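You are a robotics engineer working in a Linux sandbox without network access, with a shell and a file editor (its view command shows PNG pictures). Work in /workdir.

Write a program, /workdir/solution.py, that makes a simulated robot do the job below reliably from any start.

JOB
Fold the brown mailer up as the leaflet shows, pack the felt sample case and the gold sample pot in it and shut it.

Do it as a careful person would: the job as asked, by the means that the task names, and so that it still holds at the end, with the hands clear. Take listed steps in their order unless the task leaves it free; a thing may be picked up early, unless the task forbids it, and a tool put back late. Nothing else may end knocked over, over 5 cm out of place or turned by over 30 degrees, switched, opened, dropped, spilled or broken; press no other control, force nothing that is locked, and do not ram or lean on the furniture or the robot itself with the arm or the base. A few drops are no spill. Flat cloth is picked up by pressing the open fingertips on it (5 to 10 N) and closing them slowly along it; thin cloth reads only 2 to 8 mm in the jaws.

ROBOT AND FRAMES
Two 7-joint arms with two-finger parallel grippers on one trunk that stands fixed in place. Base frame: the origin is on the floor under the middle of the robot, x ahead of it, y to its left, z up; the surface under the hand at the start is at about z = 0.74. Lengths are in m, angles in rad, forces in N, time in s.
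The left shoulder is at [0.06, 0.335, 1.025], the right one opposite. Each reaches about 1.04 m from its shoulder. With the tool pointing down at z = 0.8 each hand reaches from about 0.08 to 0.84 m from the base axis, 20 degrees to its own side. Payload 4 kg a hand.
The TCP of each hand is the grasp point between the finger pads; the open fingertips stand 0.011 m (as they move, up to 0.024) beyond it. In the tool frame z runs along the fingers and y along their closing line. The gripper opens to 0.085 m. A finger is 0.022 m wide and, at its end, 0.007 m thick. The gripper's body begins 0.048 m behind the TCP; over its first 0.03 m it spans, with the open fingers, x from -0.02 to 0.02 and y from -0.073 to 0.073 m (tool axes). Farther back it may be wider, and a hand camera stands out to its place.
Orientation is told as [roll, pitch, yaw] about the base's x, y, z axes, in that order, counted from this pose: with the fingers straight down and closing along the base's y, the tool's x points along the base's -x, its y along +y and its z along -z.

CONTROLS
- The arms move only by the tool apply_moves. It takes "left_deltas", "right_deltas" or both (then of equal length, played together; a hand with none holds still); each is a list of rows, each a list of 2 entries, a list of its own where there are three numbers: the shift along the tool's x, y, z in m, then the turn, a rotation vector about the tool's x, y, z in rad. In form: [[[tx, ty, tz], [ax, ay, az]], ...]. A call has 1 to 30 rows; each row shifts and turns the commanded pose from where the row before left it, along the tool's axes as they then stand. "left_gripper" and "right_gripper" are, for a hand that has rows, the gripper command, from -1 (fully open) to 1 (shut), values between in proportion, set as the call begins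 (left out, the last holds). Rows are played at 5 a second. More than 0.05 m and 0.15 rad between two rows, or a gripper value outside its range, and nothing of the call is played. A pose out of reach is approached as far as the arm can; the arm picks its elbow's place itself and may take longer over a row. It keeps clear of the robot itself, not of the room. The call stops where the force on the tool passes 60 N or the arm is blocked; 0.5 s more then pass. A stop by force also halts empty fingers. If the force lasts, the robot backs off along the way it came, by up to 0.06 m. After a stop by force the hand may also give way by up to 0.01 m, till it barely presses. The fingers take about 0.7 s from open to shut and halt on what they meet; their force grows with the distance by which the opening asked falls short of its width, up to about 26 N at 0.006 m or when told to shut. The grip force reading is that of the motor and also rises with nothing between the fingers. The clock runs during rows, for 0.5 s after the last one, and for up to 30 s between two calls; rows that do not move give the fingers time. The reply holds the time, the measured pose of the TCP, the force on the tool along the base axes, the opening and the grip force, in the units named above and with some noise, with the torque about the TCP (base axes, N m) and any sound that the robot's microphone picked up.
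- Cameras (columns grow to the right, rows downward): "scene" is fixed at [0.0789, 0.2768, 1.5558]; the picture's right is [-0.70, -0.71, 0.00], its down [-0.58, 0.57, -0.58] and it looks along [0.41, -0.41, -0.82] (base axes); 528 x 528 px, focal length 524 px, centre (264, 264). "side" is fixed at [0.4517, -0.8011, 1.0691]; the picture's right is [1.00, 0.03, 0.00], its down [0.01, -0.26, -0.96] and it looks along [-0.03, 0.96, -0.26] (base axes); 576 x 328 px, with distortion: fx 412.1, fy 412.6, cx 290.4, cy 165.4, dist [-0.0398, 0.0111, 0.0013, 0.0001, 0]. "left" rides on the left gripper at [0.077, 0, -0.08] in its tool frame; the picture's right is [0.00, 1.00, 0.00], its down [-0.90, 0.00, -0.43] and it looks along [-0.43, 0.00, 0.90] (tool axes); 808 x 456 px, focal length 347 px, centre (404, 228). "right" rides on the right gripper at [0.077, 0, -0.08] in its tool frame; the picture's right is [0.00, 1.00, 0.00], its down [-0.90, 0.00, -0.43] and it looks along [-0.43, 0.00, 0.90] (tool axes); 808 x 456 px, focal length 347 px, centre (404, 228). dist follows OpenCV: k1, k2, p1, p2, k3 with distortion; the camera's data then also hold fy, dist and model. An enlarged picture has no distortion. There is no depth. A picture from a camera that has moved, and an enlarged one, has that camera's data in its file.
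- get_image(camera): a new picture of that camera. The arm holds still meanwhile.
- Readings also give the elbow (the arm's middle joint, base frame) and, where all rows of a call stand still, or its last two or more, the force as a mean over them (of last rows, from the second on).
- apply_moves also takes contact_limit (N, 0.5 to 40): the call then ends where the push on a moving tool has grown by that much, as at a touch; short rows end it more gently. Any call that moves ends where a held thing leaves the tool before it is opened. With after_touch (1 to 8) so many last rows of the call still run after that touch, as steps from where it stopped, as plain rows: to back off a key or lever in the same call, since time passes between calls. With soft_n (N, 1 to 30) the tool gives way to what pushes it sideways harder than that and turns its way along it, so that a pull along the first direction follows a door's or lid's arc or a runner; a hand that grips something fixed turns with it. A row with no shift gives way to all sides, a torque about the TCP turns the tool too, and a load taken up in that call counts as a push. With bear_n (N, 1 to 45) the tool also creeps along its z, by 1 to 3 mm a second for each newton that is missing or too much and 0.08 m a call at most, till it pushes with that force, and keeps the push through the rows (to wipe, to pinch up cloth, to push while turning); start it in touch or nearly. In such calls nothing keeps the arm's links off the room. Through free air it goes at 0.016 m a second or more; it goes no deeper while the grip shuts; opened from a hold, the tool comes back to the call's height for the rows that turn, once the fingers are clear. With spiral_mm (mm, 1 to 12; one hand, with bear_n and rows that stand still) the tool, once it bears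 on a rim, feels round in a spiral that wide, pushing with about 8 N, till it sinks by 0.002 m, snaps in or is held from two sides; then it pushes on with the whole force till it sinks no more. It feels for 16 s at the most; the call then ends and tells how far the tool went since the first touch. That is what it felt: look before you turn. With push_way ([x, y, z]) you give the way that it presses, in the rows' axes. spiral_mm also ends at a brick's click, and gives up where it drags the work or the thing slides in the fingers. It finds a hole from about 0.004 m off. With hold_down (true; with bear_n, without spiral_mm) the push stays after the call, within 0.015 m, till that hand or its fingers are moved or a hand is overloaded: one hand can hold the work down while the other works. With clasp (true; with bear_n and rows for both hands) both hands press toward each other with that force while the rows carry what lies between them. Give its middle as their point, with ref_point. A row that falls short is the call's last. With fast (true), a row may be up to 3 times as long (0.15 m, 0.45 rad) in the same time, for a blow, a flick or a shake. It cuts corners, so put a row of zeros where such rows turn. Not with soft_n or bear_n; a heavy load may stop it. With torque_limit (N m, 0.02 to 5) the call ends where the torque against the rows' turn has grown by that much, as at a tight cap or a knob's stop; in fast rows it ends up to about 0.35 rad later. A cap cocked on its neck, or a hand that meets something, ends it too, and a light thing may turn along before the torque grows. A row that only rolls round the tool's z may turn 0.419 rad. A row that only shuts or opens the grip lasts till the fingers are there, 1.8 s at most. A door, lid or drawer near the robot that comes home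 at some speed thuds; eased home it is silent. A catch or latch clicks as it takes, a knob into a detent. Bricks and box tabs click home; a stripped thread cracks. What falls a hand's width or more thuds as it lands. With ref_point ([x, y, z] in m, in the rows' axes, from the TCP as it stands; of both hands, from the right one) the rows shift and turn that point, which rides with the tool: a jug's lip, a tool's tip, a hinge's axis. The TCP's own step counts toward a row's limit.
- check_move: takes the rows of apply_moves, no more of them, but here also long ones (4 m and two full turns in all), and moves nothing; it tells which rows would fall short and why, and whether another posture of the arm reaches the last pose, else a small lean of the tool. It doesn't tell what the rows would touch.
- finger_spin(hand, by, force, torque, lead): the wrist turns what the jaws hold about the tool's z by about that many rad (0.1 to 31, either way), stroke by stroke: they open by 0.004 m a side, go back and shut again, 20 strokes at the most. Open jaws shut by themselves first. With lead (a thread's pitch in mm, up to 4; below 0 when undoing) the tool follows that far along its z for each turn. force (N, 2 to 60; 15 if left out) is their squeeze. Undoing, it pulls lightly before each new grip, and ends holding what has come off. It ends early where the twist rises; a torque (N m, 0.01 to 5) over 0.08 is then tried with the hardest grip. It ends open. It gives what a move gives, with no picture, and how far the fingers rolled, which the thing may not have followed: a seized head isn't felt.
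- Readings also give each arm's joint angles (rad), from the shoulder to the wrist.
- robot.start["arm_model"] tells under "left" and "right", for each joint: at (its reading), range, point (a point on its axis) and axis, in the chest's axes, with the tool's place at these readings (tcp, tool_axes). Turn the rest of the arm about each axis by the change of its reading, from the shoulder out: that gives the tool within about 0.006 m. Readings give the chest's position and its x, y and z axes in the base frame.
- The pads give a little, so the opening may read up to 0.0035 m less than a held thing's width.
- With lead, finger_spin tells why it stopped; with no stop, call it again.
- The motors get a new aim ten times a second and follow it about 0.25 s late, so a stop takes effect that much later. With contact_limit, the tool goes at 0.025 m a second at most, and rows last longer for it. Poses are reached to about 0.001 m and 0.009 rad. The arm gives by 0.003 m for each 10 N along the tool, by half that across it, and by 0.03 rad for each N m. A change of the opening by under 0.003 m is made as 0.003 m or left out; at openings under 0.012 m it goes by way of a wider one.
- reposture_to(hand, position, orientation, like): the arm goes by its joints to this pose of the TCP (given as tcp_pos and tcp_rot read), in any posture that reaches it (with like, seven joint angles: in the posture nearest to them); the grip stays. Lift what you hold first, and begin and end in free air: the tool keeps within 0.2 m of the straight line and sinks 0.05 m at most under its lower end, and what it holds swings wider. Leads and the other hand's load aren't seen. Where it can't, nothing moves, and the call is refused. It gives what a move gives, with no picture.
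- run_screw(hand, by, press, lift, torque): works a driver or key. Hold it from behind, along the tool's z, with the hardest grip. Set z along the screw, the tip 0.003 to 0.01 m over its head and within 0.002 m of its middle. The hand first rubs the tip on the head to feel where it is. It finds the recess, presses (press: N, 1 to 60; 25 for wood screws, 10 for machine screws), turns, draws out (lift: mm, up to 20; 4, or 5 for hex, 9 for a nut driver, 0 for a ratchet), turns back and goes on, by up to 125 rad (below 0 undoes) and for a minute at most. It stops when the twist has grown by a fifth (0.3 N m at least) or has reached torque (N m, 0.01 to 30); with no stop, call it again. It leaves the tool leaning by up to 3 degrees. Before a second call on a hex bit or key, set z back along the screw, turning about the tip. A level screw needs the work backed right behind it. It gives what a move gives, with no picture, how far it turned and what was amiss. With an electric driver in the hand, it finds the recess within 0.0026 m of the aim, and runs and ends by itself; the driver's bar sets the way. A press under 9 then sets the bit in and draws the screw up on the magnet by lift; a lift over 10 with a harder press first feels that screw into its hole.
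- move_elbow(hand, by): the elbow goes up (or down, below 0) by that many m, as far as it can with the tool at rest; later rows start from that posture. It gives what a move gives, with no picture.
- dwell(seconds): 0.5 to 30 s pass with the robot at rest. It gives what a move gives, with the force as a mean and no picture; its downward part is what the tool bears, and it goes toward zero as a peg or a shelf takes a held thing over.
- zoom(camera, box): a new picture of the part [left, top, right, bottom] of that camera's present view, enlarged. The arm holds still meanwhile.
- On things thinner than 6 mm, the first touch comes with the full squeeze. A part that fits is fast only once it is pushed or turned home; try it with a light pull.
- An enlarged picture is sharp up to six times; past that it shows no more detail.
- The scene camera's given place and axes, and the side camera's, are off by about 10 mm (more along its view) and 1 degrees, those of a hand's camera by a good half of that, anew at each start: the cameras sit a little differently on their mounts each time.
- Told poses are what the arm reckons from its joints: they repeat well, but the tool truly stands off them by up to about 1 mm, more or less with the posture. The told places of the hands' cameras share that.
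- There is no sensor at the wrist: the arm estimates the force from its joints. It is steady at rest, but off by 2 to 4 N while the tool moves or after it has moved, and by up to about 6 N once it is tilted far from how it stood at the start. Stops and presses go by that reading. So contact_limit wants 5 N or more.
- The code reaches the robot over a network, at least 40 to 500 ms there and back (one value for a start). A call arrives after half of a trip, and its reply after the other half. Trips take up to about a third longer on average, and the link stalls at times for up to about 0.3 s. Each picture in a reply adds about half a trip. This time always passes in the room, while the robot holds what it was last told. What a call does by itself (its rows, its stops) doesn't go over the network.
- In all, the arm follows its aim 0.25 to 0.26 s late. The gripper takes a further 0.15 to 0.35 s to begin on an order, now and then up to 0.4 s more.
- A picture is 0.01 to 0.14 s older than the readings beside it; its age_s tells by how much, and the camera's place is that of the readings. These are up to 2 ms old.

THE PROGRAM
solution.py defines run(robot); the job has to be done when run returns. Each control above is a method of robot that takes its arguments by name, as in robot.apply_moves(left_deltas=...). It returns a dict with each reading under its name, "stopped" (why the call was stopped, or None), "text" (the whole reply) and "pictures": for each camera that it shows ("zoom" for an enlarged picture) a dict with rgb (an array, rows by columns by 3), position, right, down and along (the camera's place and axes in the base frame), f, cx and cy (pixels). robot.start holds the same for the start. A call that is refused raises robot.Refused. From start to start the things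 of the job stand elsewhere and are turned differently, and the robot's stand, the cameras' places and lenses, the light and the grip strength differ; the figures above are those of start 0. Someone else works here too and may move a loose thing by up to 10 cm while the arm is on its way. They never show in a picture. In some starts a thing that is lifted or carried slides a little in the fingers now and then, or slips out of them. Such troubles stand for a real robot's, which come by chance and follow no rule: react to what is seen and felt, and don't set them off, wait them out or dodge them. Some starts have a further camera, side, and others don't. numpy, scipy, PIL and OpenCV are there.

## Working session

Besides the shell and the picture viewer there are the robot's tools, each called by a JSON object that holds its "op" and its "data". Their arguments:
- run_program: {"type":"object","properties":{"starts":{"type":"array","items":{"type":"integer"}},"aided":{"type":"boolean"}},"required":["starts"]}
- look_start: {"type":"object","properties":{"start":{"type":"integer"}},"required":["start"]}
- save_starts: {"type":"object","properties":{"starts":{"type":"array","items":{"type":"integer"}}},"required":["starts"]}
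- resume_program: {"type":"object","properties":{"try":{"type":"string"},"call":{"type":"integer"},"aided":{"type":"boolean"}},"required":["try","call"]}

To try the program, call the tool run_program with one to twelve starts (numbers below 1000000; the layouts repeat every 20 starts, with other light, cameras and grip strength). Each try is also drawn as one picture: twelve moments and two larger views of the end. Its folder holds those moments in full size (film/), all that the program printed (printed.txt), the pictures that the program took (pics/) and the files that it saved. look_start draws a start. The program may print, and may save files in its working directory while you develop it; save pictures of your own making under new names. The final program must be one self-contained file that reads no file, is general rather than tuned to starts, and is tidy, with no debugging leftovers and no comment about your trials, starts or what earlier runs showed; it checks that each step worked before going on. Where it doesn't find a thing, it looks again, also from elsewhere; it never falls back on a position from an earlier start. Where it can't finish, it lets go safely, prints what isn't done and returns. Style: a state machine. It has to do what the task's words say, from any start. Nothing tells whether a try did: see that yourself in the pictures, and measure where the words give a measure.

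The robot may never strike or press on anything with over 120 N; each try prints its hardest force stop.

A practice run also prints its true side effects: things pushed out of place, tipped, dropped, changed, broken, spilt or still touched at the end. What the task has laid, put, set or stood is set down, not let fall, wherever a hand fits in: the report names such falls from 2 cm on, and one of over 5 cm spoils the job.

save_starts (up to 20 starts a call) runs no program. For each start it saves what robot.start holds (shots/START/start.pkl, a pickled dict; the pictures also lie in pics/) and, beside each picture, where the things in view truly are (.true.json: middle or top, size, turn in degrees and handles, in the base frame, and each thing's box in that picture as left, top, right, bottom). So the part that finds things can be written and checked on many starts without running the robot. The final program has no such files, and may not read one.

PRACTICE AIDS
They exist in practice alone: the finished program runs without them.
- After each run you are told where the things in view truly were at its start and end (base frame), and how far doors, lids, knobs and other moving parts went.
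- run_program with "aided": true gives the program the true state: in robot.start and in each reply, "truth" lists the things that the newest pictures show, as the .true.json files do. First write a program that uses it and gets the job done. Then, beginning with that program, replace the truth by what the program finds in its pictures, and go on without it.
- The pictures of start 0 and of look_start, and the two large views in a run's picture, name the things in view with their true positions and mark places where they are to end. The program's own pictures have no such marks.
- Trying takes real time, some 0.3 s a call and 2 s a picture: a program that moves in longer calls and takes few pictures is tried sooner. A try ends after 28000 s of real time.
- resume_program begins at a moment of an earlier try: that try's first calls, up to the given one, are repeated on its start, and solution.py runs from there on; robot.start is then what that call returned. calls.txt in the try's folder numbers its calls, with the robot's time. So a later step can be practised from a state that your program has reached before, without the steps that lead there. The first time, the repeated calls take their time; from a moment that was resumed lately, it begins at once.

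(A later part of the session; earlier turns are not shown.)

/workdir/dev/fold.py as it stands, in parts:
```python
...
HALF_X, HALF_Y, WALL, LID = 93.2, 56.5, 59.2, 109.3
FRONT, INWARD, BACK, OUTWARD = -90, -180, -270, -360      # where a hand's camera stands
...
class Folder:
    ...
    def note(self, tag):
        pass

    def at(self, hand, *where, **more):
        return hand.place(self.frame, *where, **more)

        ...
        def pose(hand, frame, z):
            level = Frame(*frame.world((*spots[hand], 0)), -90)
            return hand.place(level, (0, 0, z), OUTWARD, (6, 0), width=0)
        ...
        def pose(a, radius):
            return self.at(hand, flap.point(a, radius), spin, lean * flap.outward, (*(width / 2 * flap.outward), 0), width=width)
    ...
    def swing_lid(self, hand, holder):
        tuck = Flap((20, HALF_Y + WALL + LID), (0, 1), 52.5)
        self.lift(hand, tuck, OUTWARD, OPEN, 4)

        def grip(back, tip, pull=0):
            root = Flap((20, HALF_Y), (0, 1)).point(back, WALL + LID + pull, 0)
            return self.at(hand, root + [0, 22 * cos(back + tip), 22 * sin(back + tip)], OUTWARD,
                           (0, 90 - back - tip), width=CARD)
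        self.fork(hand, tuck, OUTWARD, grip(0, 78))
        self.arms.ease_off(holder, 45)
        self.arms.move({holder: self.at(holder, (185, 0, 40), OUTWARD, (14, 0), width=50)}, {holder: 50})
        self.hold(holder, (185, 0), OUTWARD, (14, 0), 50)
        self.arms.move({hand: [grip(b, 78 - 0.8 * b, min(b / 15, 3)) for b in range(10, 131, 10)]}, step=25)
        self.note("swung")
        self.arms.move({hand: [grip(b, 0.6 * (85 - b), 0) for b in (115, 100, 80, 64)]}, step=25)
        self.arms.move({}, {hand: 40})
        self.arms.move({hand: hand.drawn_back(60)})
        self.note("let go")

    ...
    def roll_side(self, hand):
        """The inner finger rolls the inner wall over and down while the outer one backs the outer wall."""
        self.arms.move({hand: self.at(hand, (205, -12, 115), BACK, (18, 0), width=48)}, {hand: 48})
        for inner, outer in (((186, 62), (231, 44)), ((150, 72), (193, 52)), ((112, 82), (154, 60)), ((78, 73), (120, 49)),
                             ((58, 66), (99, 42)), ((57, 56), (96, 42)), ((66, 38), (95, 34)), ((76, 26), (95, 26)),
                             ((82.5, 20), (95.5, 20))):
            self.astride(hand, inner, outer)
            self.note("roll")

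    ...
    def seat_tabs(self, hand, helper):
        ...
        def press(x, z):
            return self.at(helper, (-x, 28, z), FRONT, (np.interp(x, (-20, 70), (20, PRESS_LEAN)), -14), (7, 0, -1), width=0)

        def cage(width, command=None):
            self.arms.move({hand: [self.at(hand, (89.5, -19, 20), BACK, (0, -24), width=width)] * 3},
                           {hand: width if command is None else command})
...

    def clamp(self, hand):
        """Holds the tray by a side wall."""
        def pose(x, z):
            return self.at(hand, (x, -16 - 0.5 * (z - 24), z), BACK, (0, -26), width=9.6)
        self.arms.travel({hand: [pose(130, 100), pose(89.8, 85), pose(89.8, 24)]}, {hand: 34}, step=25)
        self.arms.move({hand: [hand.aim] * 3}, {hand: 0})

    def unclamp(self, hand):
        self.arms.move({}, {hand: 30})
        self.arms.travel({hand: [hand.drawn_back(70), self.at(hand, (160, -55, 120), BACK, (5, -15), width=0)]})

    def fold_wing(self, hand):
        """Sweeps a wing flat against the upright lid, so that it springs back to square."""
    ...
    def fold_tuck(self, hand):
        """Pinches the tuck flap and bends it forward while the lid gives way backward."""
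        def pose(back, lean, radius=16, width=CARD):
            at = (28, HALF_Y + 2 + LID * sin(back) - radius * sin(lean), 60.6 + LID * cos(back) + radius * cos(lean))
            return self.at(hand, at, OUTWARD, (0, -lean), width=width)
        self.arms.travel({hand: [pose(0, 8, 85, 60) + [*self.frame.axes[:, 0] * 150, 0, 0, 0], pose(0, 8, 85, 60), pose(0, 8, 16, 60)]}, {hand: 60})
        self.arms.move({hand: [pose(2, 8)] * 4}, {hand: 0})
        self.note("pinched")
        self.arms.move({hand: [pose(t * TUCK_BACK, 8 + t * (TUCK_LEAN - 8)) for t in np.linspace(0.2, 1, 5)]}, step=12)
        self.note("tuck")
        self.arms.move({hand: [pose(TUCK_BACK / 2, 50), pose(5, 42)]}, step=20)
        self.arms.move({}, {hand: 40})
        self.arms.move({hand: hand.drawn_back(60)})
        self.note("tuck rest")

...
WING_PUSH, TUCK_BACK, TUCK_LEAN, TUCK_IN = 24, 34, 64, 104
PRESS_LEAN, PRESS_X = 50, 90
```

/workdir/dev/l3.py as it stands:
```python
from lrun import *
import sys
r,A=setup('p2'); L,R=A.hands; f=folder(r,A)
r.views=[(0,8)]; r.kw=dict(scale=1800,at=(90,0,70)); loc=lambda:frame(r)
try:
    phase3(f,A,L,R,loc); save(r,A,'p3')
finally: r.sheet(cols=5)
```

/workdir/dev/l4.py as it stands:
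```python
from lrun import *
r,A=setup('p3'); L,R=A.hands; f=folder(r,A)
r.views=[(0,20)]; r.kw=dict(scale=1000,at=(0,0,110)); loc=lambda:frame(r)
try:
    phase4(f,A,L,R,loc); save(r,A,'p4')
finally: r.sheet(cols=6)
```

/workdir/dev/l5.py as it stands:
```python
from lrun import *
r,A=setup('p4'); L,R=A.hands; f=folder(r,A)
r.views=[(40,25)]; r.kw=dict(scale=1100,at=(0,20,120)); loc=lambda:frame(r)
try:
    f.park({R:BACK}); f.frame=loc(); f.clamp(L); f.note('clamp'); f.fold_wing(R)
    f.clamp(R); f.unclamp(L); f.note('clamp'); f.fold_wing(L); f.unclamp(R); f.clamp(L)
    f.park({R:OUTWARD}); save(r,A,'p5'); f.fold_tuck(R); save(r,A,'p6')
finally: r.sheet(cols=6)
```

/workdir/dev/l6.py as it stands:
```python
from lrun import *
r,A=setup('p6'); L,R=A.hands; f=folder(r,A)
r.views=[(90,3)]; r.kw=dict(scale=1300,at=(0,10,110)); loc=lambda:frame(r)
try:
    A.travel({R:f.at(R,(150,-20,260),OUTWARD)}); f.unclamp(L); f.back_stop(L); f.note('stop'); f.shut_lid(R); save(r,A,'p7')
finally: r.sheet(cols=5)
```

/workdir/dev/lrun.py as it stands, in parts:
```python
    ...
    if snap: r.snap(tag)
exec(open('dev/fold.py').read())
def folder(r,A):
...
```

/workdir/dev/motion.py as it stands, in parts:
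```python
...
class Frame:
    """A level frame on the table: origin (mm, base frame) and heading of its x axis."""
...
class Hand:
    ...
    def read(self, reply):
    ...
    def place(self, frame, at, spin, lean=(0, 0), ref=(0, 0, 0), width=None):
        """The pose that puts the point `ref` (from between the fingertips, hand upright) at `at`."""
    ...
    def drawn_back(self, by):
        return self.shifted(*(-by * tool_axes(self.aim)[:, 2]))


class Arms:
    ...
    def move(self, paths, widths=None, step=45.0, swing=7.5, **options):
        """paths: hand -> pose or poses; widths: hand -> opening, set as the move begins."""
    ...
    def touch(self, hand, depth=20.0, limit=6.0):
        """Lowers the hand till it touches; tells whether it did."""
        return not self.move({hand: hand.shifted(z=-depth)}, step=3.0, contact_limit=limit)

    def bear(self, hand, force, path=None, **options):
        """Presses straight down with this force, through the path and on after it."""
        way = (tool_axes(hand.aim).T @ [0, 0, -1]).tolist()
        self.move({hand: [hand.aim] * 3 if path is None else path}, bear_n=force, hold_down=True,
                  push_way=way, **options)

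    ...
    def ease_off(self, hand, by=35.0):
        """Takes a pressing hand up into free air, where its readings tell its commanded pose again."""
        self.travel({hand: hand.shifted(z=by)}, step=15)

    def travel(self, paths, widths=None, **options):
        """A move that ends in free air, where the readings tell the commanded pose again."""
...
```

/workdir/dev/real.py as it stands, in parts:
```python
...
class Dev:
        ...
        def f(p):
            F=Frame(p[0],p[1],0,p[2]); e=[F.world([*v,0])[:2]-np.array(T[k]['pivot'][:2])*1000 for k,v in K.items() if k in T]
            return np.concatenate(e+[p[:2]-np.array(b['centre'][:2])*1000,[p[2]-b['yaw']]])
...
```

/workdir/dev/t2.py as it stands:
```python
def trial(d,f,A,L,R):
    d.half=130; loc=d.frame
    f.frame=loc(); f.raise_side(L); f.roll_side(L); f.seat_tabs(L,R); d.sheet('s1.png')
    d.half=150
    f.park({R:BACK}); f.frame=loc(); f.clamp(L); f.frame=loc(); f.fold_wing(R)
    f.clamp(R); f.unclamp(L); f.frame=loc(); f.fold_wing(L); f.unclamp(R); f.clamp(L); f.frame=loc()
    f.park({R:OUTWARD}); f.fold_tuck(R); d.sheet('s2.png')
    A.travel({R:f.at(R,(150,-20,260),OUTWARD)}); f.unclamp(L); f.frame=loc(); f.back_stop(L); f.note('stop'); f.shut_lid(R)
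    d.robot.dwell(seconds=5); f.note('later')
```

View /workdir/runs/033_start14/s1.png

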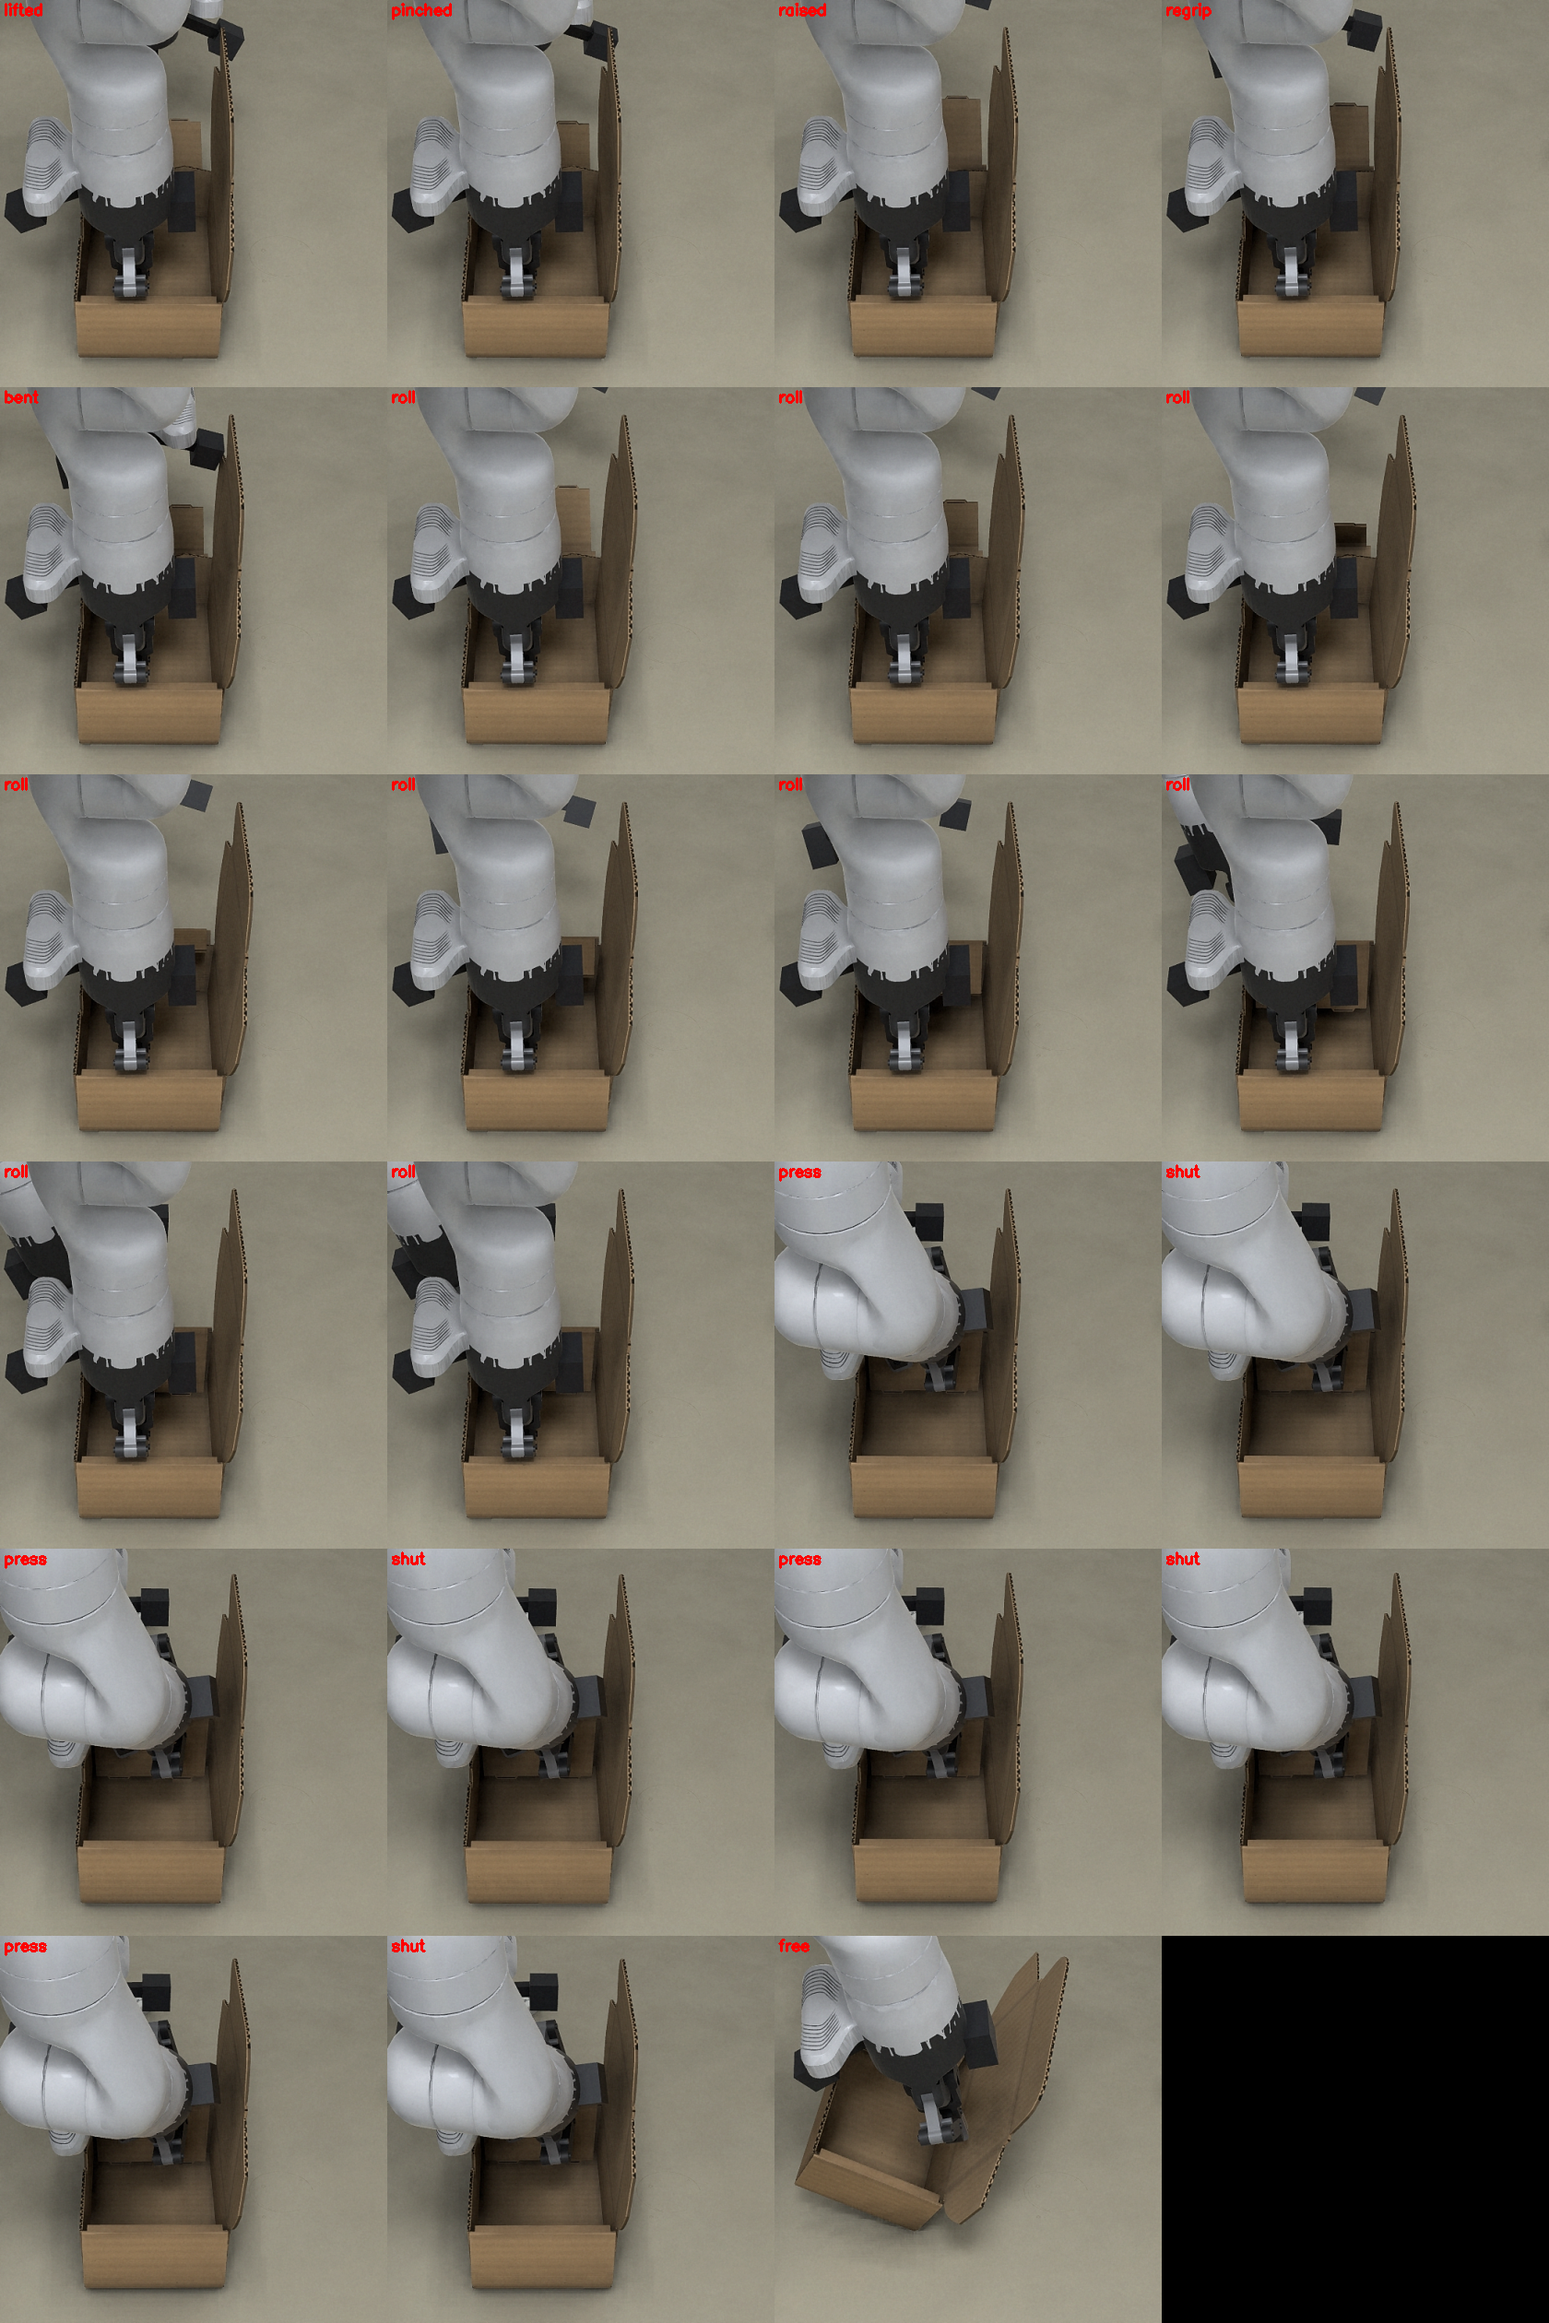

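```bash
cd /workdir && grep -n "def raise_side" -A75 runs/032_start14/solution.py | sed -n 1,85p; grep -v "^  #" runs/032_start17/printed.txt | grep -A22 "^raised" | head -50 | sed -E 's/ (rfe|rbe|lbe|lfe)-?[0-9]+//g' | cut -c1-200
```

```text
raised    #139 t197 [0.455, -0.062, 0.747] -90.0 3 back84 front85 lout4 rin-13 rout85 rtop-3 L[-1,0,33]w0e[1,-4,4] R[3,-4,-11]w4e[0,-2,0] E326
let go    #142 t200 [0.455, -0.061, 0.741] -89.0 0 back83 front84 rin9 L[-1,1,32]w0e[1,-3,0] R[2,-1,-1]w48e[0,0,0] E326
roll      #145 t203 [0.455, -0.061, 0.741] -89.0 0 back83 front84 rin9 rout38 L[-1,2,32]w0e[1,-3,0] R[2,0,3]w48e[1,0,0] E325
roll      #147 t205 [0.455, -0.061, 0.741] -89.0 0 back81 front83 rin11 rout45 L[-1,1,31]w0e[1,-3,0] R[2,-3,1]w48e[0,-1,0] E325
roll      #149 t207 [0.455, -0.061, 0.741] -89.0 0 back78 front81 rin8 rout64 L[-1,1,31]w0e[1,-3,0] R[2,-7,6]w48e[1,-2,3] E325
roll      #151 t208 [0.455, -0.061, 0.741] -89.0 0 back78 front80 rin-43 rout96 L[-1,1,31]w0e[1,-3,0] R[3,-12,19]w48e[3,-5,6] E325
roll      #153 t210 [0.455, -0.061, 0.741] -89.0 0 back78 front80 rin-45 rout99 rtop8 L[-1,1,32]w0e[1,-3,0] R[10,-13,23]w42e[8,-5,10] E325
roll      #155 t211 [0.455, -0.061, 0.742] -90.0 0 back77 front80 rin-120 rout99 rtop90 L[-1,1,31]w0e[1,-3,0] R[17,-10,25]w29e[13,-2,15] E325
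roll      #157 t213 [0.455, -0.061, 0.742] -90.0 0 back76 front80 rin-140 rout99 rtop115 L[-2,2,32]w0e[1,-3,0] R[19,-12,41]w23e[15,-2,23] E325
TROUBLE stopped in row 5 (right hand): the force on the tool passed its limit at 60 N (the readings are from after the stop); the commanded pose is now the measured one
trouble   #159 t215 [0.455, -0.061, 0.742] -90.0 0 back76 front80 rin-114 rout95 rtop101 L[0,1,4]w0e[0,0,0] R[1,-5,10]w17e[0,0,0] E325
```

```bash
cd /workdir && grep -n "def " runs/032_start14/solution.py | sed -n 40,70p; awk '/def side_wall|def roll|def raise/,/def beside_lid/' runs/032_start14/solution.py | head -90
```

```text
304:        def pose(a, radius):
320:    def crease(self, hand, pose, start):
327:    def loosen_front(self, hand):
331:    def fork(self, hand, flap, spin, grip):
333:        def pose(out, z):
340:    def swing_lid(self, hand, holder):
344:        def grip(back, tip, pull=0):
359:    def back_wall(self, hand):
360:        def pose(at, lean):
368:    def front_wall(self, hand):
369:        def pose(at):
378:    def sweep_ear(self, hand, way, spin, low, angles, outward, backward):
386:    def back_ear(self, hand):
387:        def pose(at, lean):
394:    def front_ear(self, hand):
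395:        def pose(at, lean):
401:    def roll_side(self, hand):
404:        def grip(angle, radius, up, lean=0):
413:            def inward(pose, by):
431:    def astride(self, hand, inner, outer):
438:    def seat_tabs(self, hand, helper):
440:        def press(x, z):
443:        def squeeze():
469:    def beside_lid(self, hand, x, y, z, width):
473:    def pinch_lid(self, hand):
477:    def fold_wing(self, hand):
478:        def pose(x, y, width=48):
488:    def leave_wing(self, hand):
489:        def pose(x, y, width):
494:    def fold_tuck(self, hand):
495:        def pose(angle, radius=36):
    def roll_side(self, hand):
        outer, inner = Flap((HALF_X, -12), (1, 0)), Flap((159.1, -12), (1, 0), 57.2)

        def grip(angle, radius, up, lean=0):
            at = outer.point(angle, radius, 0) + up * np.array([sin(lean), 0, cos(lean)])
            return self.at(hand, at, BACK, (lean, np.interp(angle, (0, 45), (-4, -10))), width=CARD)
        self.arms.clicks = 0
        self.lift(hand, inner, BACK, OPEN, 4)
        self.fork(hand, inner, BACK, grip(0, 66, 27))
        self.arms.move({hand: [grip(a, 67, 27, max(0, a - 60) * 0.6) for a in range(15, 91, 15)]}, step=15)
        self.note("raised")
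        if self.precrease(hand):
            def inward(pose, by):
                return pose - [*(hand.side * by * self.frame.axes[:, 0]), 0, 0, 0]
            self.arms.move({hand: inward(hand.aim, 9)}, {hand: 8}, step=4)
            self.arms.move({hand: [inward(grip(90, 67, 8, 18), 6), inward(grip(90, 59.1, DEEP, 6), 3.5)]}, step=6)
            self.arms.move({hand: [grip(90, 59.1, DEEP, 4)] * 4}, {hand: 0})
            self.note("regrip")
            self.arms.move({hand: [grip(a, 59.1, DEEP, -0.15 * (90 - a)) for a in range(78, 17, -12)]}, step=10)
            self.note("bent")
            self.arms.move({hand: [hand.aim] * 2 + [grip(50, 59.1, 25), grip(55, 59.1, 75)]}, {hand: 40}, step=20)
        else:
            self.arms.move({hand: [grip(70, 67, 27, 6)]}, step=15)
            self.arms.move({hand: [hand.aim] * 2 + [grip(60, 67, 70)]}, {hand: 48}, step=20)
        self.note("let go")
        self.arms.move({hand: self.at(hand, (190, -12, 125), BACK, (18, 0), width=48)}, {hand: 48})
        for inner, outer in ROLLS:
            self.astride(hand, inner, outer)
            self.note("roll")

    def astride(self, hand, inner, outer):
        """Puts one fingertip inside the side wall and one outside it, each at its (x, z)."""
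        gap = np.subtract(outer, inner)
        width, (x, z) = np.hypot(*gap), np.add(inner, outer) / 2
        lean = np.degrees(np.arctan2(-gap[1], gap[0]))
        self.arms.move({hand: self.at(hand, (x, -12, z), BACK, (lean, min(0, -20 + 0.4 * lean + 0.2 * max(x - 90, 0))), width=width)}, {hand: width}, step=10)

    def seat_tabs(self, hand, helper):
        """One hand keeps the inner wall upright while the other presses the wall's top till the tabs click."""
        def press(x, z):
            return self.at(helper, (-x, 28, z), FRONT, (np.interp(x, (-20, 70), (20, 50)), -14), (7, 0, -1), width=0)

        def squeeze():
            self.arms.move({hand: self.at(hand, (89.8, -12, 20), BACK, (0, -20), width=9.6)}, {hand: 0})
            self.arms.move({hand: [hand.aim] * 2})
            self.note("shut")
            self.astride(hand, (81.8, 20), (96.2, 20))
            self.note("open")
        for width, z in ((17, 18), (15, 13), (13, 8)):
            if not self.arms.clicks:
                self.arms.move({hand: self.at(hand, (86, -12, z), BACK, (-7, -20), (-width / 2, 0, 0), width=width)}, {hand: width}, step=2)
                self.note("nudge")
        self.astride(hand, (81.8, 20), (96.2, 20))
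        self.arms.ease_off(helper, 45)
        if not self.arms.clicks:
            self.arms.travel({helper: [press(-20, 75), press(25, 88), press(70, 82), press(88, 78), press(88, 69)]})
            for force in (22, 28, 34, 34):
                self.arms.move({helper: helper.pushing(press(88, 63), [0, 0, -force])}, step=4)
                self.note("press")
                squeeze()
                if self.arms.clicks:
                    break
            self.arms.move({helper: press(88, 72)}, step=6)
            self.arms.travel({helper: [press(70, 85), press(25, 95), press(-20, 110)]})
        self.arms.move({hand: self.at(hand, (89.8, -12, 20), BACK, (0, -20), width=26)}, {hand: 26})
        self.arms.travel({hand: [hand.shifted(z=55), self.at(hand, (140, -30, 120), BACK, (5, -15), width=0)]})
        self.note("free")

    def beside_lid(self, hand, x, y, z, width):
```

```bash
cd /workdir && grep -n "ROLLS\|^DEEP\|DEEP =" runs/032_start14/solution.py | head; grep -n -A3 "^ROLLS" runs/032_start14/solution.py; for r in 027_start14 028_start14 026_start14 025_start14; do echo == $r; grep -v "^  #" runs/$r/printed.txt 2>/dev/null | grep -E "^(roll|nudge|press|shut|open|free)" | sed -E 's/ (rfe|rbe|lbe|lfe|back|front)-?[0-9]+//g; s/\[0\.[0-9, .-]*\] -?[0-9.]+ [0-9]+//' | cut -c1-150 | tail -16; done; grep -l click runs/0[123]*/printed.txt
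```

```text
427:        for inner, outer in ROLLS:
506:DEEP = 2.5
507:ROLLS = (((172, 84), (216, 66)), ((112, 83), (154, 60)), ((78, 73), (120, 49)), ((58, 66), (99, 42)), ((57, 56), (96, 42)), ((66, 38), (95, 34)), ((76, 26), (95, 26)))
507:ROLLS = (((172, 84), (216, 66)), ((112, 83), (154, 60)), ((78, 73), (120, 49)), ((58, 66), (99, 42)), ((57, 56), (96, 42)), ((66, 38), (95, 34)), ((76, 26), (95, 26)))
508-
509-
510-def between(a,b,n=8): return [Frame(*(a.origin+(b.origin-a.origin)*t),a.yaw+(b.yaw-a.yaw)*t) for t in np.linspace(0,1,n+1)[1:]]
== 027_start14
press     #15 t239  rin119 rout90 rtop61 tuck15 L[-2,0,4]w0e[0,0,2] R[0,-2,-1]w9e[0,0,1]
press     #17 t240  rin119 rout90 rtop61 tuck15 L[-2,1,9]w0e[1,-1,4] R[0,-2,-1]w9e[0,0,1]
press     #19 t242  rin119 rout90 rtop61 tuck15 L[-2,2,13]w0e[1,-1,7] R[0,-2,-1]w9e[0,0,1]
press     #21 t243  rin118 rout90 rtop62 tuck15 L[-2,2,19]w0e[1,-2,10] R[0,-2,-1]w9e[0,0,1]
press     #23 t244  rin116 rout90 rtop63 tuck15 L[-3,3,24]w0e[1,-2,12] R[1,-3,-1]w9e[0,0,1]
press     #25 t246  rin114 rout90 rtop66 tuck15 L[-4,4,28]w0e[1,-2,15] R[1,-3,-1]w9e[0,0,1]
press     #27 t247  rin112 rout90 rtop68 tuck15 L[-5,5,34]w0e[1,-3,18] R[1,-4,-1]w10e[0,0,0]
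free      #32 t252  rin102 rout88 rtop51 tuck15 L[-2,1,0]w0e[0,1,-1] R[-1,-1,0]w30e[0,0,1]
== 028_start14
press     #14 t240  rin121 rout90 rtop51 tuck15 L[-2,2,6]w0e[0,0,2] R[2,-2,-1]w15e[0,-1,1]
press     #16 t241  rin117 rout90 rtop56 tuck15 L[-2,4,11]w0e[0,0,5] R[2,-3,-1]w15e[0,-1,1]
press     #18 t242  rin103 rout89 rtop70 tuck15 L[-3,5,16]w0e[0,0,8] R[2,-4,-1]w15e[0,-2,0]
press     #20 t245  rin102 rout89 rtop72 tuck15 L[-4,7,23]w0e[0,-1,11] R[1,-5,-1]w15e[0,-2,0]
press     #22 t246  rin102 rout89 rtop72 tuck15 L[-5,8,28]w0e[1,-1,15] R[2,-5,-1]w16e[0,-2,0]
press     #24 t248  rin101 rout89 rtop72 tuck15 L[-6,9,34]w0e[1,-1,19] R[2,-6,-1]w16e[0,-3,0]
shut      #26 t250  rin109 rout90 rtop71 tuck15 L[-6,11,34]w0e[1,0,19] R[1,-6,-1]w10e[0,-3,1]
open      #28 t252  rin98 rout90 rtop81 tuck15 L[0,2,-2]w0e[-1,2,-2] R[-1,-2,0]w30e[-1,-1,0]
== 026_start14
open      #14 t235  rin114 rout90 rtop54 L[-4,4,32]w0e[0,0,0] R[2,-1,-1]w30e[-1,0,2]
== 025_start14
roll      #38 t219  rin104 rout78 rtop10 L[-4,4,31]w0e[0,0,0] R[0,-1,3]w55e[0,0,1]
roll      #40 t221  rin115 rout85 L[-4,4,30]w0e[0,0,0] R[0,1,6]w48e[0,1,3]
roll      #42 t222  rin118 rout92 rtop-3 L[-4,4,32]w0e[0,0,0] R[-5,2,36]w46e[1,6,17]
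roll      #44 t224  rin120 rout92 L[-4,4,31]w0e[0,0,0] R[-8,4,46]w43e[2,10,24]
roll      #46 t225  rin124 rout90 rtop51 L[-4,4,32]w0e[0,-1,0] R[0,0,1]w13e[1,1,0]
rolled    #52 t231  rin69 rout49 rtop28 L[-4,4,32]w0e[1,-1,0] R[-1,-2,-1]w30e[0,1,0]
runs/028_start14/printed.txt
runs/029_start14/printed.txt
runs/031_start14/printed.txt
runs/031_start17/printed.txt
runs/032_start14/printed.txt
```

```bash
cd /workdir && grep -n "click\|heard" runs/033_start14/printed.txt runs/032_start14/printed.txt runs/031_start1?/printed.txt runs/029_start14/printed.txt runs/028_start14/printed.txt | cut -c1-200; for r in 029_start14 031_start14 031_start17; do echo == $r;  grep -E "^(roll|nudge|press|shut|open|free|  #.*click)" runs/$r/printed.txt | sed -E 's/ (rfe|rbe|lbe|lfe)-?[0-9]+//g; s/\[0\.[0-9, .-]*\] -?[0-9.]+ [0-9]+//' | cut -c1-150 | tail -16; done; python - <<'E'
import json
t=json.load(open('/workdir/shots/14/pics/000_scene.true.json'))
for x in t['things']:
    if any(k in x['name'] for k in('lid','tuck','inside','right inner','right wall top')) and 'wing' not in x['name']: print(x)
print({k:v for k,v in t.items() if k!='things'})
E
```

```text
runs/032_start14/printed.txt:55:  # 182 heard: click, click
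runs/031_start14/printed.txt:48:  # 179 heard: click, click
runs/031_start17/printed.txt:49:  # 190 heard: click, click
runs/029_start14/printed.txt:38:  # 146 heard: click, click
runs/028_start14/printed.txt:11:  # 27 heard: click, click
== 029_start14
roll      #120 t199  back80 rin79 rout89 rtop10 L[-5,8,32]w0e[0,0,0] R[2,-2,3]w53e[1,0,1]
roll      #122 t201  back80 rin86 rout88 rtop10 L[-5,7,31]w0e[0,0,0] R[-1,-2,1]w38e[0,-1,0]
roll      #124 t203  back80 rin115 rout90 rtop9 L[-5,7,31]w0e[0,0,0] R[1,-1,2]w27e[2,-1,1]
roll      #126 t205  back81 rin131 rout90 rtop19 L[-4,7,31]w0e[0,0,0] R[-1,-2,9]w20e[3,0,4]
roll      #128 t206  back81 rin123 rout90 rtop51 L[-5,7,31]w0e[0,-1,0] R[1,-4,6]w13e[3,-1,4]
press     #133 t213  back81 rin118 rout90 rtop58 tuck4 L[-2,2,22]w0e[1,-2,12] R[0,-2,-1]w12e[0,0,0]
shut      #136 t216  back82 rin118 rout90 rtop62 tuck4 L[-2,3,21]w0e[1,-2,11] R[4,-4,0]w9e[1,0,1]
open      #138 t217  back82 rin109 rout90 rtop66 tuck4 L[-2,2,20]w0e[1,-2,11] R[0,-2,0]w14e[0,0,1]
press     #140 t218  back82 rin105 rout90 rtop69 tuck4 L[-3,2,25]w0e[1,-3,14] R[0,-2,-1]w14e[0,0,0]
shut      #143 t221  back83 rin110 rout90 rtop71 tuck4 L[-3,4,25]w0e[1,-3,14] R[-2,-4,-1]w9e[0,0,0]
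open      #145 t222  back83 rin100 rout90 rtop79 tuck4 L[-3,4,24]w0e[2,-3,13] R[-1,-2,-1]w14e[0,1,0]
  # 146 heard: click, click
press     #147 t223  back84 rin98 rout90 rtop83 tuck4 L[-2,3,29]w0e[2,-3,16] R[-1,-2,-1]w14e[0,1,0]
shut      #150 t226  back85 rin94 rout90 rtop87 tuck4 L[-2,5,28]w0e[2,-3,16] R[0,-4,-1]w9e[1,-1,0]
open      #152 t228  back88 rin86 rout90 rtop95 tuck4 L[-2,4,27]w0e[2,-3,15] R[-1,-3,-1]w14e[0,1,1]
free      #157 t235  rin86 rout90 rtop94 tuck4 L[0,1,0]w0e[0,0,-1] R[-1,-2,1]w26e[0,0,1]
== 031_start14
free      #185 t276  rin95 rout90 rtop84 tuck4 L[0,1,0]w0e[1,-1,0] R[0,0,-2]w26e[0,0,0] E415
roll      #206 t303  back88 lin40 rin94 rout89 rtop85 L[0,1,0]w53e[-1,0,0] R[-5,-3,33]w0e[1,-1,0] E389
roll      #208 t305  back88 lin40 rin94 rout89 rtop85 L[-1,1,0]w37e[0,-1,1] R[-5,-3,32]w0e[1,-1,0] E431
roll      #210 t307  back88 lin40 rin94 rout89 rtop86 L[1,0,1]w27e[-1,-1,0] R[-5,-3,32]w0e[1,-1,0] E421
roll      #212 t309  back88 lin40 rin94 rout89 rtop86 L[-1,1,0]w19e[-1,0,0] R[-5,-3,32]w0e[1,-1,0] E396
roll      #214 t310  back88 lin40 rin94 rout89 rtop86 L[1,0,1]w13e[-1,0,0] R[-4,-2,32]w0e[1,-1,0] E293
press     #219 t317  back88 lin40 rin94 rtop85 tuck4 L[2,0,1]w13e[0,0,0] R[-1,-1,-2]w0e[-1,0,0] E294
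shut      #222 t320  back88 lin40 rin94 rtop85 tuck4 L[2,0,0]w0e[0,0,0] R[-1,-1,-2]w0e[-1,0,0] E294
open      #224 t321  back88 lin40 rin94 rtop85 tuck4 L[2,0,0]w14e[0,0,0] R[-1,-1,-2]w0e[-1,0,0] E293
press     #226 t322  back88 lin40 rin94 rtop85 tuck4 L[2,0,0]w14e[0,0,0] R[0,0,-2]w0e[0,0,0] E293
shut      #229 t325  back88 lin40 rin94 rtop85 tuck4 L[2,-1,0]w0e[0,0,0] R[0,0,-2]w0e[0,0,0] E294
open      #231 t326  back88 lin40 rin94 rtop85 tuck4 L[2,0,0]w14e[0,0,0] R[-1,0,-2]w0e[0,0,0] E293
press     #233 t328  back88 lin40 rin94 rtop85 tuck4 L[2,0,0]w14e[0,0,0] R[1,0,-2]w0e[-1,1,0] E293
shut      #236 t330  back88 lin40 rin94 rtop85 tuck4 L[2,0,0]w0e[0,0,0] R[1,0,-1]w0e[-1,1,0] E294
open      #238 t332  back88 lin40 rin94 rtop85 tuck4 L[2,0,0]w14e[0,0,0] R[1,0,-1]w0e[-1,1,0] E293
free      #243 t339  lin40 rin94 rout90 rtop85 L[0,0,-1]w26e[0,0,0] R[-1,-2,-2]w0e[0,0,0] E451
== 031_start17
roll      #159 t237  back74 lid16 rin76 rout92 rtop12 L[-4,6,31]w0e[0,0,0] R[5,-3,3]w53e[0,0,0] E293
roll      #161 t238  back74 lid16 rin84 rout90 rtop10 L[-4,6,31]w0e[0,0,0] R[1,-3,2]w39e[-2,0,0] E293
roll      #163 t239  back74 lid16 rin112 rout91 rtop10 L[-4,6,31]w0e[0,0,0] R[3,-1,6]w28e[0,0,2] E293
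roll      #165 t241  back74 lid16 rin122 rout90 rtop16 L[-4,6,31]w0e[0,0,0] R[3,1,14]w27e[2,3,4] E293
roll      #167 t242  back75 lid16 rin117 rout90 rtop30 L[-3,6,30]w0e[0,0,0] R[0,-4,38]w26e[4,4,18] E293
press     #172 t252  back79 lid16 rin113 rout89 rtop52 tuck4 L[-3,3,18]w0e[0,-3,11] R[2,-4,20]w19e[4,1,10] E307
shut      #175 t254  back80 lid16 rin115 rout90 rtop58 tuck4 L[-3,4,17]w0e[0,-2,11] R[3,-4,16]w14e[4,1,8] E216
open      #177 t256  back81 lid16 rin116 rout90 rtop58 tuck4 L[-3,4,15]w0e[0,-2,9] R[4,-4,5]w14e[0,0,1] E215
press     #179 t257  back81 lid16 rin114 rout90 rtop61 tuck4 L[-3,3,19]w0e[1,-2,12] R[4,-4,4]w14e[0,-1,0] E215
shut      #182 t259  back82 lid15 rin116 rout90 rtop64 tuck4 L[-3,4,19]w0e[1,-2,12] R[2,-6,2]w9e[0,-2,0] E215
open      #184 t261  back82 lid15 rin106 rout90 rtop68 tuck4 L[-2,2,18]w0e[1,-3,12] R[2,-4,1]w15e[0,0,0] E214
press     #186 t262  back82 lid14 rin103 rout90 rtop71 tuck4 L[-3,2,22]w0e[1,-3,15] R[1,-4,1]w15e[0,0,0] E214
shut      #189 t265  back83 lid14 rin108 rout90 rtop72 tuck4 L[-4,5,23]w0e[2,-2,14] R[1,-5,3]w10e[0,-2,0] E215
  # 190 heard: click, click
open      #191 t267  back83 lid14 rin99 rout90 rtop80 tuck4 L[-3,3,21]w0e[1,-3,14] R[3,-5,2]w15e[0,0,0] E213
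free      #196 t275  lid13 rin99 rout90 rtop80 tuck2 L[0,-2,0]w0e[0,-1,-1] R[1,-2,1]w26e[-1,1,1] E379
{'name': 'brown mailer inside', 'top': [0.47, -0.018, 0.743], 'size': [0.142, 0.086], 'yaw': -97.0}
{'name': 'brown mailer right inner wall', 'centre': [0.445, -0.205, 0.741], 'handles': [[0.442, -0.226, 0.741]], 'moves': 'turns', 'axis': [-0.99, 0.12, 0.0], 'pivot': [0.448, -0.176, 0.741], 'now': 0.0, 'shut_open': [90.0, 0.0], 'box': [234, 351, 295, 380]}
{'name': 'brown mailer right wall top', 'centre': [0.448, -0.172, 0.741], 'moves': 'turns', 'axis': [-0.99, 0.12, 0.0], 'pivot': [0.449, -0.169, 0.741], 'now': 0.0, 'shut_open': [90.0, 0.0], 'box': [234, 348, 295, 351]}
{'time_s': 0.0}
```

```bash
cd /workdir && python - <<'E'
s=open('dev/fold.py').read()
s=s.replace("""((57, 56), (96, 42)), ((66, 38), (95, 34)), ((76, 26), (95, 26)),
                             ((82.5, 20), (95.5, 20))):""","""((57, 56), (96, 42)), ((60, 38), (95.5, 34)), ((62, 22), (95.5, 22)),
                             ((72, 25), (95.5, 25)), ((82, 29), (95.5, 29))):""")
i=s.index("        def cage(width, command=None):"); j=s.index("    def clamp(")
s=s[:i]+'''        def cage(width, shut=False, out=0):
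            self.arms.move({hand: [self.at(hand, (89.8 + out, -19, 29), BACK, (0, -24), width=width)] * 3}, {hand: 0 if shut else width})
        self.arms.clicks = 0
        cage(9.6, True)
        self.note("shut")
        cage(14, out=1.5)
        self.arms.ease_off(helper, 45)
        self.arms.travel({helper: [press(-20, 75), press(25, 84), press(65, 78), press(PRESS_X, 73)]})
        self.arms.touch(helper, 14)
        for force in (22, 27, 32, 37, 37):
            latched = self.arms.clicks
            self.arms.bear(helper, 27 if latched else force)
            self.note("press")
            cage(9.6, True)
            self.note("shut")
            cage(14, out=1.5)
            self.note("open")
            if latched:
                break
        cage(9.6, True)
        self.arms.ease_off(helper, 10)
        self.arms.travel({helper: [press(65, 76), press(25, 84), press(-20, 100)]})
        self.unclamp(hand)
        self.note("free")

'''+s[j:]
s=s.replace("PRESS_LEAN, PRESS_X = 50, 90","PRESS_LEAN, PRESS_X = 50, 88.5")
s=s.replace("[pose(TUCK_BACK / 2, 50), pose(5, 42)]","[pose(22, 46), pose(8, 36)]").replace("at = (28, HALF_Y + 2 + LID","at = (35, HALF_Y + 2 + LID")
s=s.replace("""        self.arms.move({hand: hand.drawn_back(60)})
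        self.note("tuck rest")""","""        self.arms.move({hand: [hand.drawn_back(30), pose(4, 15, 85, 40)]})
        self.note("tuck rest")""")
s=s.replace("""    def unclamp(self, hand):""","""    def carry(self, hand, goal):
        \"\"\"Takes the clamped tray to another place.\"\"\"
        self.frame = goal
        self.arms.move({hand: self.at(hand, (89.8, -16, 24), BACK, (0, -26), width=9.6)}, step=12, swing=3)

    def unclamp(self, hand):""")
open('dev/fold.py','w').write(s)
s=open('dev/t2.py').read()
s=s.replace("f.clamp(L); f.frame=loc(); f.fold_wing(R)","f.clamp(L); f.carry(L,Frame(465,-55,740,-90)); f.frame=loc(); f.fold_wing(R)")
open('dev/t2.py','w').write(s)
E
python dev/l3.py 2>&1 | tail -13 | /tmp/flt;  python dev/l4.py 2>&1 | tail -8 | /tmp/flt; python dev/l5.py 2>&1 | tail -3 | /tmp/flt; python dev/l6.py 2>&1 | tail -5 | /tmp/flt
```

```text
roll       t169 box [455 -54 741] -89.7 0.0 front83 back83 tuck15 rfe82 rbe82 rout55 rtop49 rin21 lfe-44 lbe-44 | Lpad0:base=37 Rpad1:rin=1 
roll       t171 box [455 -53 741] -89.5 0.0 front83 back83 tuck15 rfe85 rbe85 rout65 rtop64 rin34 lfe-44 lbe-44 | Lpad0:base=38 Rpad1:rin=3 
roll       t172 box [455 -53 741] -89.3 0.0 front83 back83 tuck15 rout81 rtop65 rin34 lfe-44 lbe-44 | Lpad0:base=38 Rpad1:rin=2 Rpad0:rout=3 
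roll       t173 box [455 -53 741] -89.2 0.0 front83 back83 tuck15 rout85 rtop72 rin40 lfe-44 lbe-44 | Lpad0:base=38 Rpad1:rin=2 Rpad0:rout=3 
roll       t174 box [455 -53 741] -89.0 0.0 front84 back84 tuck15 rout87 rin47 lfe-44 lbe-44 | Lpad0:base=38 Rpad1:rin=4 Rpad0:rout=7 
roll       t175 box [455 -53 741] -88.8 0.0 front84 back84 tuck15 rtop102 rin50 lfe-44 lbe-44 | Lpad0:base=38 Rpad1:rin=3 
roll       t175 box [455 -53 741] -88.8 0.0 front85 back85 tuck15 rtop105 rin57 lfe-44 lbe-44 | Lpad0:base=38 Rpad1:rin=3 Rpad0:rout=5 
roll       t176 box [455 -53 741] -88.7 0.0 front85 back85 tuck15 rtop97 rin77 lfe-44 lbe-44 | Lpad0:base=37 Rpad1:rin=9 Rpad0:rout=7 
shut       t177 box [455 -53 741] -88.9 0.0 front85 back85 tuck15 lfe-44 lbe-44 | Lpad0:base=34 Rpad1:rin=27 Rpad0:rout=27 CLICK=1 
press      t186 box [455 -55 744] -88.6 1.5 front85 back85 tuck15 lfe-44 lbe-44 | Lpad0:base=37 Rpad0:rout=28 Rpad1:rin=22 Lpad0:rtop=25 Lpad1:rtop=2 
shut       t187 box [458 -55 741] -90.5 0.0 front85 back85 tuck15 lfe-44 lbe-44 | Lpad0:rtop=27 Lpad1:rtop=2 Rpad0:rout=28 Rpad1:rin=26 Lback0:rtop=13 
open       t188 box [458 -55 741] -90.5 0.0 front85 back85 tuck15 lfe-44 lbe-44 | Rpad0:rout=24 Lpad0:rtop=21 Lback0:rtop=20 Lpad1:rtop=0 Rpad1:rin=26 
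free       t195 box [459 -56 741] -91.3 0.0 front85 back85 tuck15 lfe-44 lbe-44 | Lpad0:rtop=5 Lback0:rtop=23 Rpad1:rin=27 Lpad1:rtop=2 Rpad0:rout=24 
roll       t263 box [460 -57 741] -90.8 0.0 front83 back83 tuck15 ltop97 lin55 | Rpad1:base=36 Lpad0:lin=3 Lpad1:lout=3 
roll       t263 box [460 -57 741] -90.8 0.0 front83 back83 tuck15 ltop98 lin63 | Rpad1:base=33 Lpad1:lout=4 Lpad0:lin=3 
roll       t264 box [460 -57 741] -90.8 0.0 front83 back83 tuck15 ltop98 lin76 | Rpad1:base=33 Lpad1:lout=4 Lpad0:lin=4 
shut       t265 box [460 -57 741] -90.9 0.0 front83 back83 tuck15 | Rpad1:base=32 Lpad1:lout=17 Lpad0:lin=17 CLICK=1 
press      t274 box [461 -56 742] -89.3 0.3 front83 back84 tuck15 | Rpad1:base=32 Lpad1:lout=12 Lpad0:lin=13 Rpad1:ltop=25 Rpad0:ltop=2 
shut       t275 box [455 -55 741] -91.0 0.1 front83 back84 tuck15 | Rpad0:ltop=2 Rpad1:ltop=29 Lpad1:lout=28 Lpad0:lin=24 
open       t276 box [454 -55 741] -90.6 0.1 front84 back85 tuck15 | Lpad1:lout=15 Rpad1:ltop=28 Lpad0:lin=16 Rpad0:ltop=3 
free       t283 box [453 -56 741] -91.0 0.0 front84 back85 tuck15 | Rpad0:ltop=3 Rpad1:ltop=28 Lpad1:lout=22 Lpad0:lin=22 Rblock:lid=0 
pinched    t327 box [455 -56 741] -90.4 0.0 front84 back88 tuck10 rwing90 lwing91 | Rpad0:rout=14 Rpad1:rin=13 Lpad1:lout=22 Lpad0:lin=18 Rpad1:tuck=8 Rpad0:tuck=9 
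tuck       t329 box [455 -56 742] -90.1 0.9 front84 back81 lid-19 tuck93 rwing90 lwing91 | Rpad0:tuck=15 Rpad1:tuck=17 Lpad1:lout=27 Lpad0:lin=30 
tuck rest  t333 box [455 -56 741] -90.4 0.0 front84 back87 lid-3 tuck45 rwing90 lwing91 | Rpad0:tuck=9 Rpad1:tuck=8 Lpad1:lout=21 Lpad0:lin=15 
closing    t354 box [460 -62 741] -90.3 0.0 front85 back92 lid71 tuck110 rwing89 lwing90 | Lpad1:back=5 Rpad0:tuck=4 
opened     t355 box [457 -61 741] -90.1 0.0 front81 back92 lid68 tuck96 rwing89 lwing90 | Lpad1:back=4 Rpad0:tuck=3 Rpad1:lid=4 
pressed    t357 box [453 -61 741] -89.9 0.0 front81 back92 lid88 tuck90 rwing89 lwing90 | Rpad1:lid=4 
easing     t358 box [453 -61 741] -89.8 0.0 front81 back92 lid83 tuck93 rwing89 lwing90 | Rpad1:lid=2 
let go     t360 box [453 -61 741] -89.8 0.0 front81 back92 lid79 tuck94 rwing89 lwing90 |  
```

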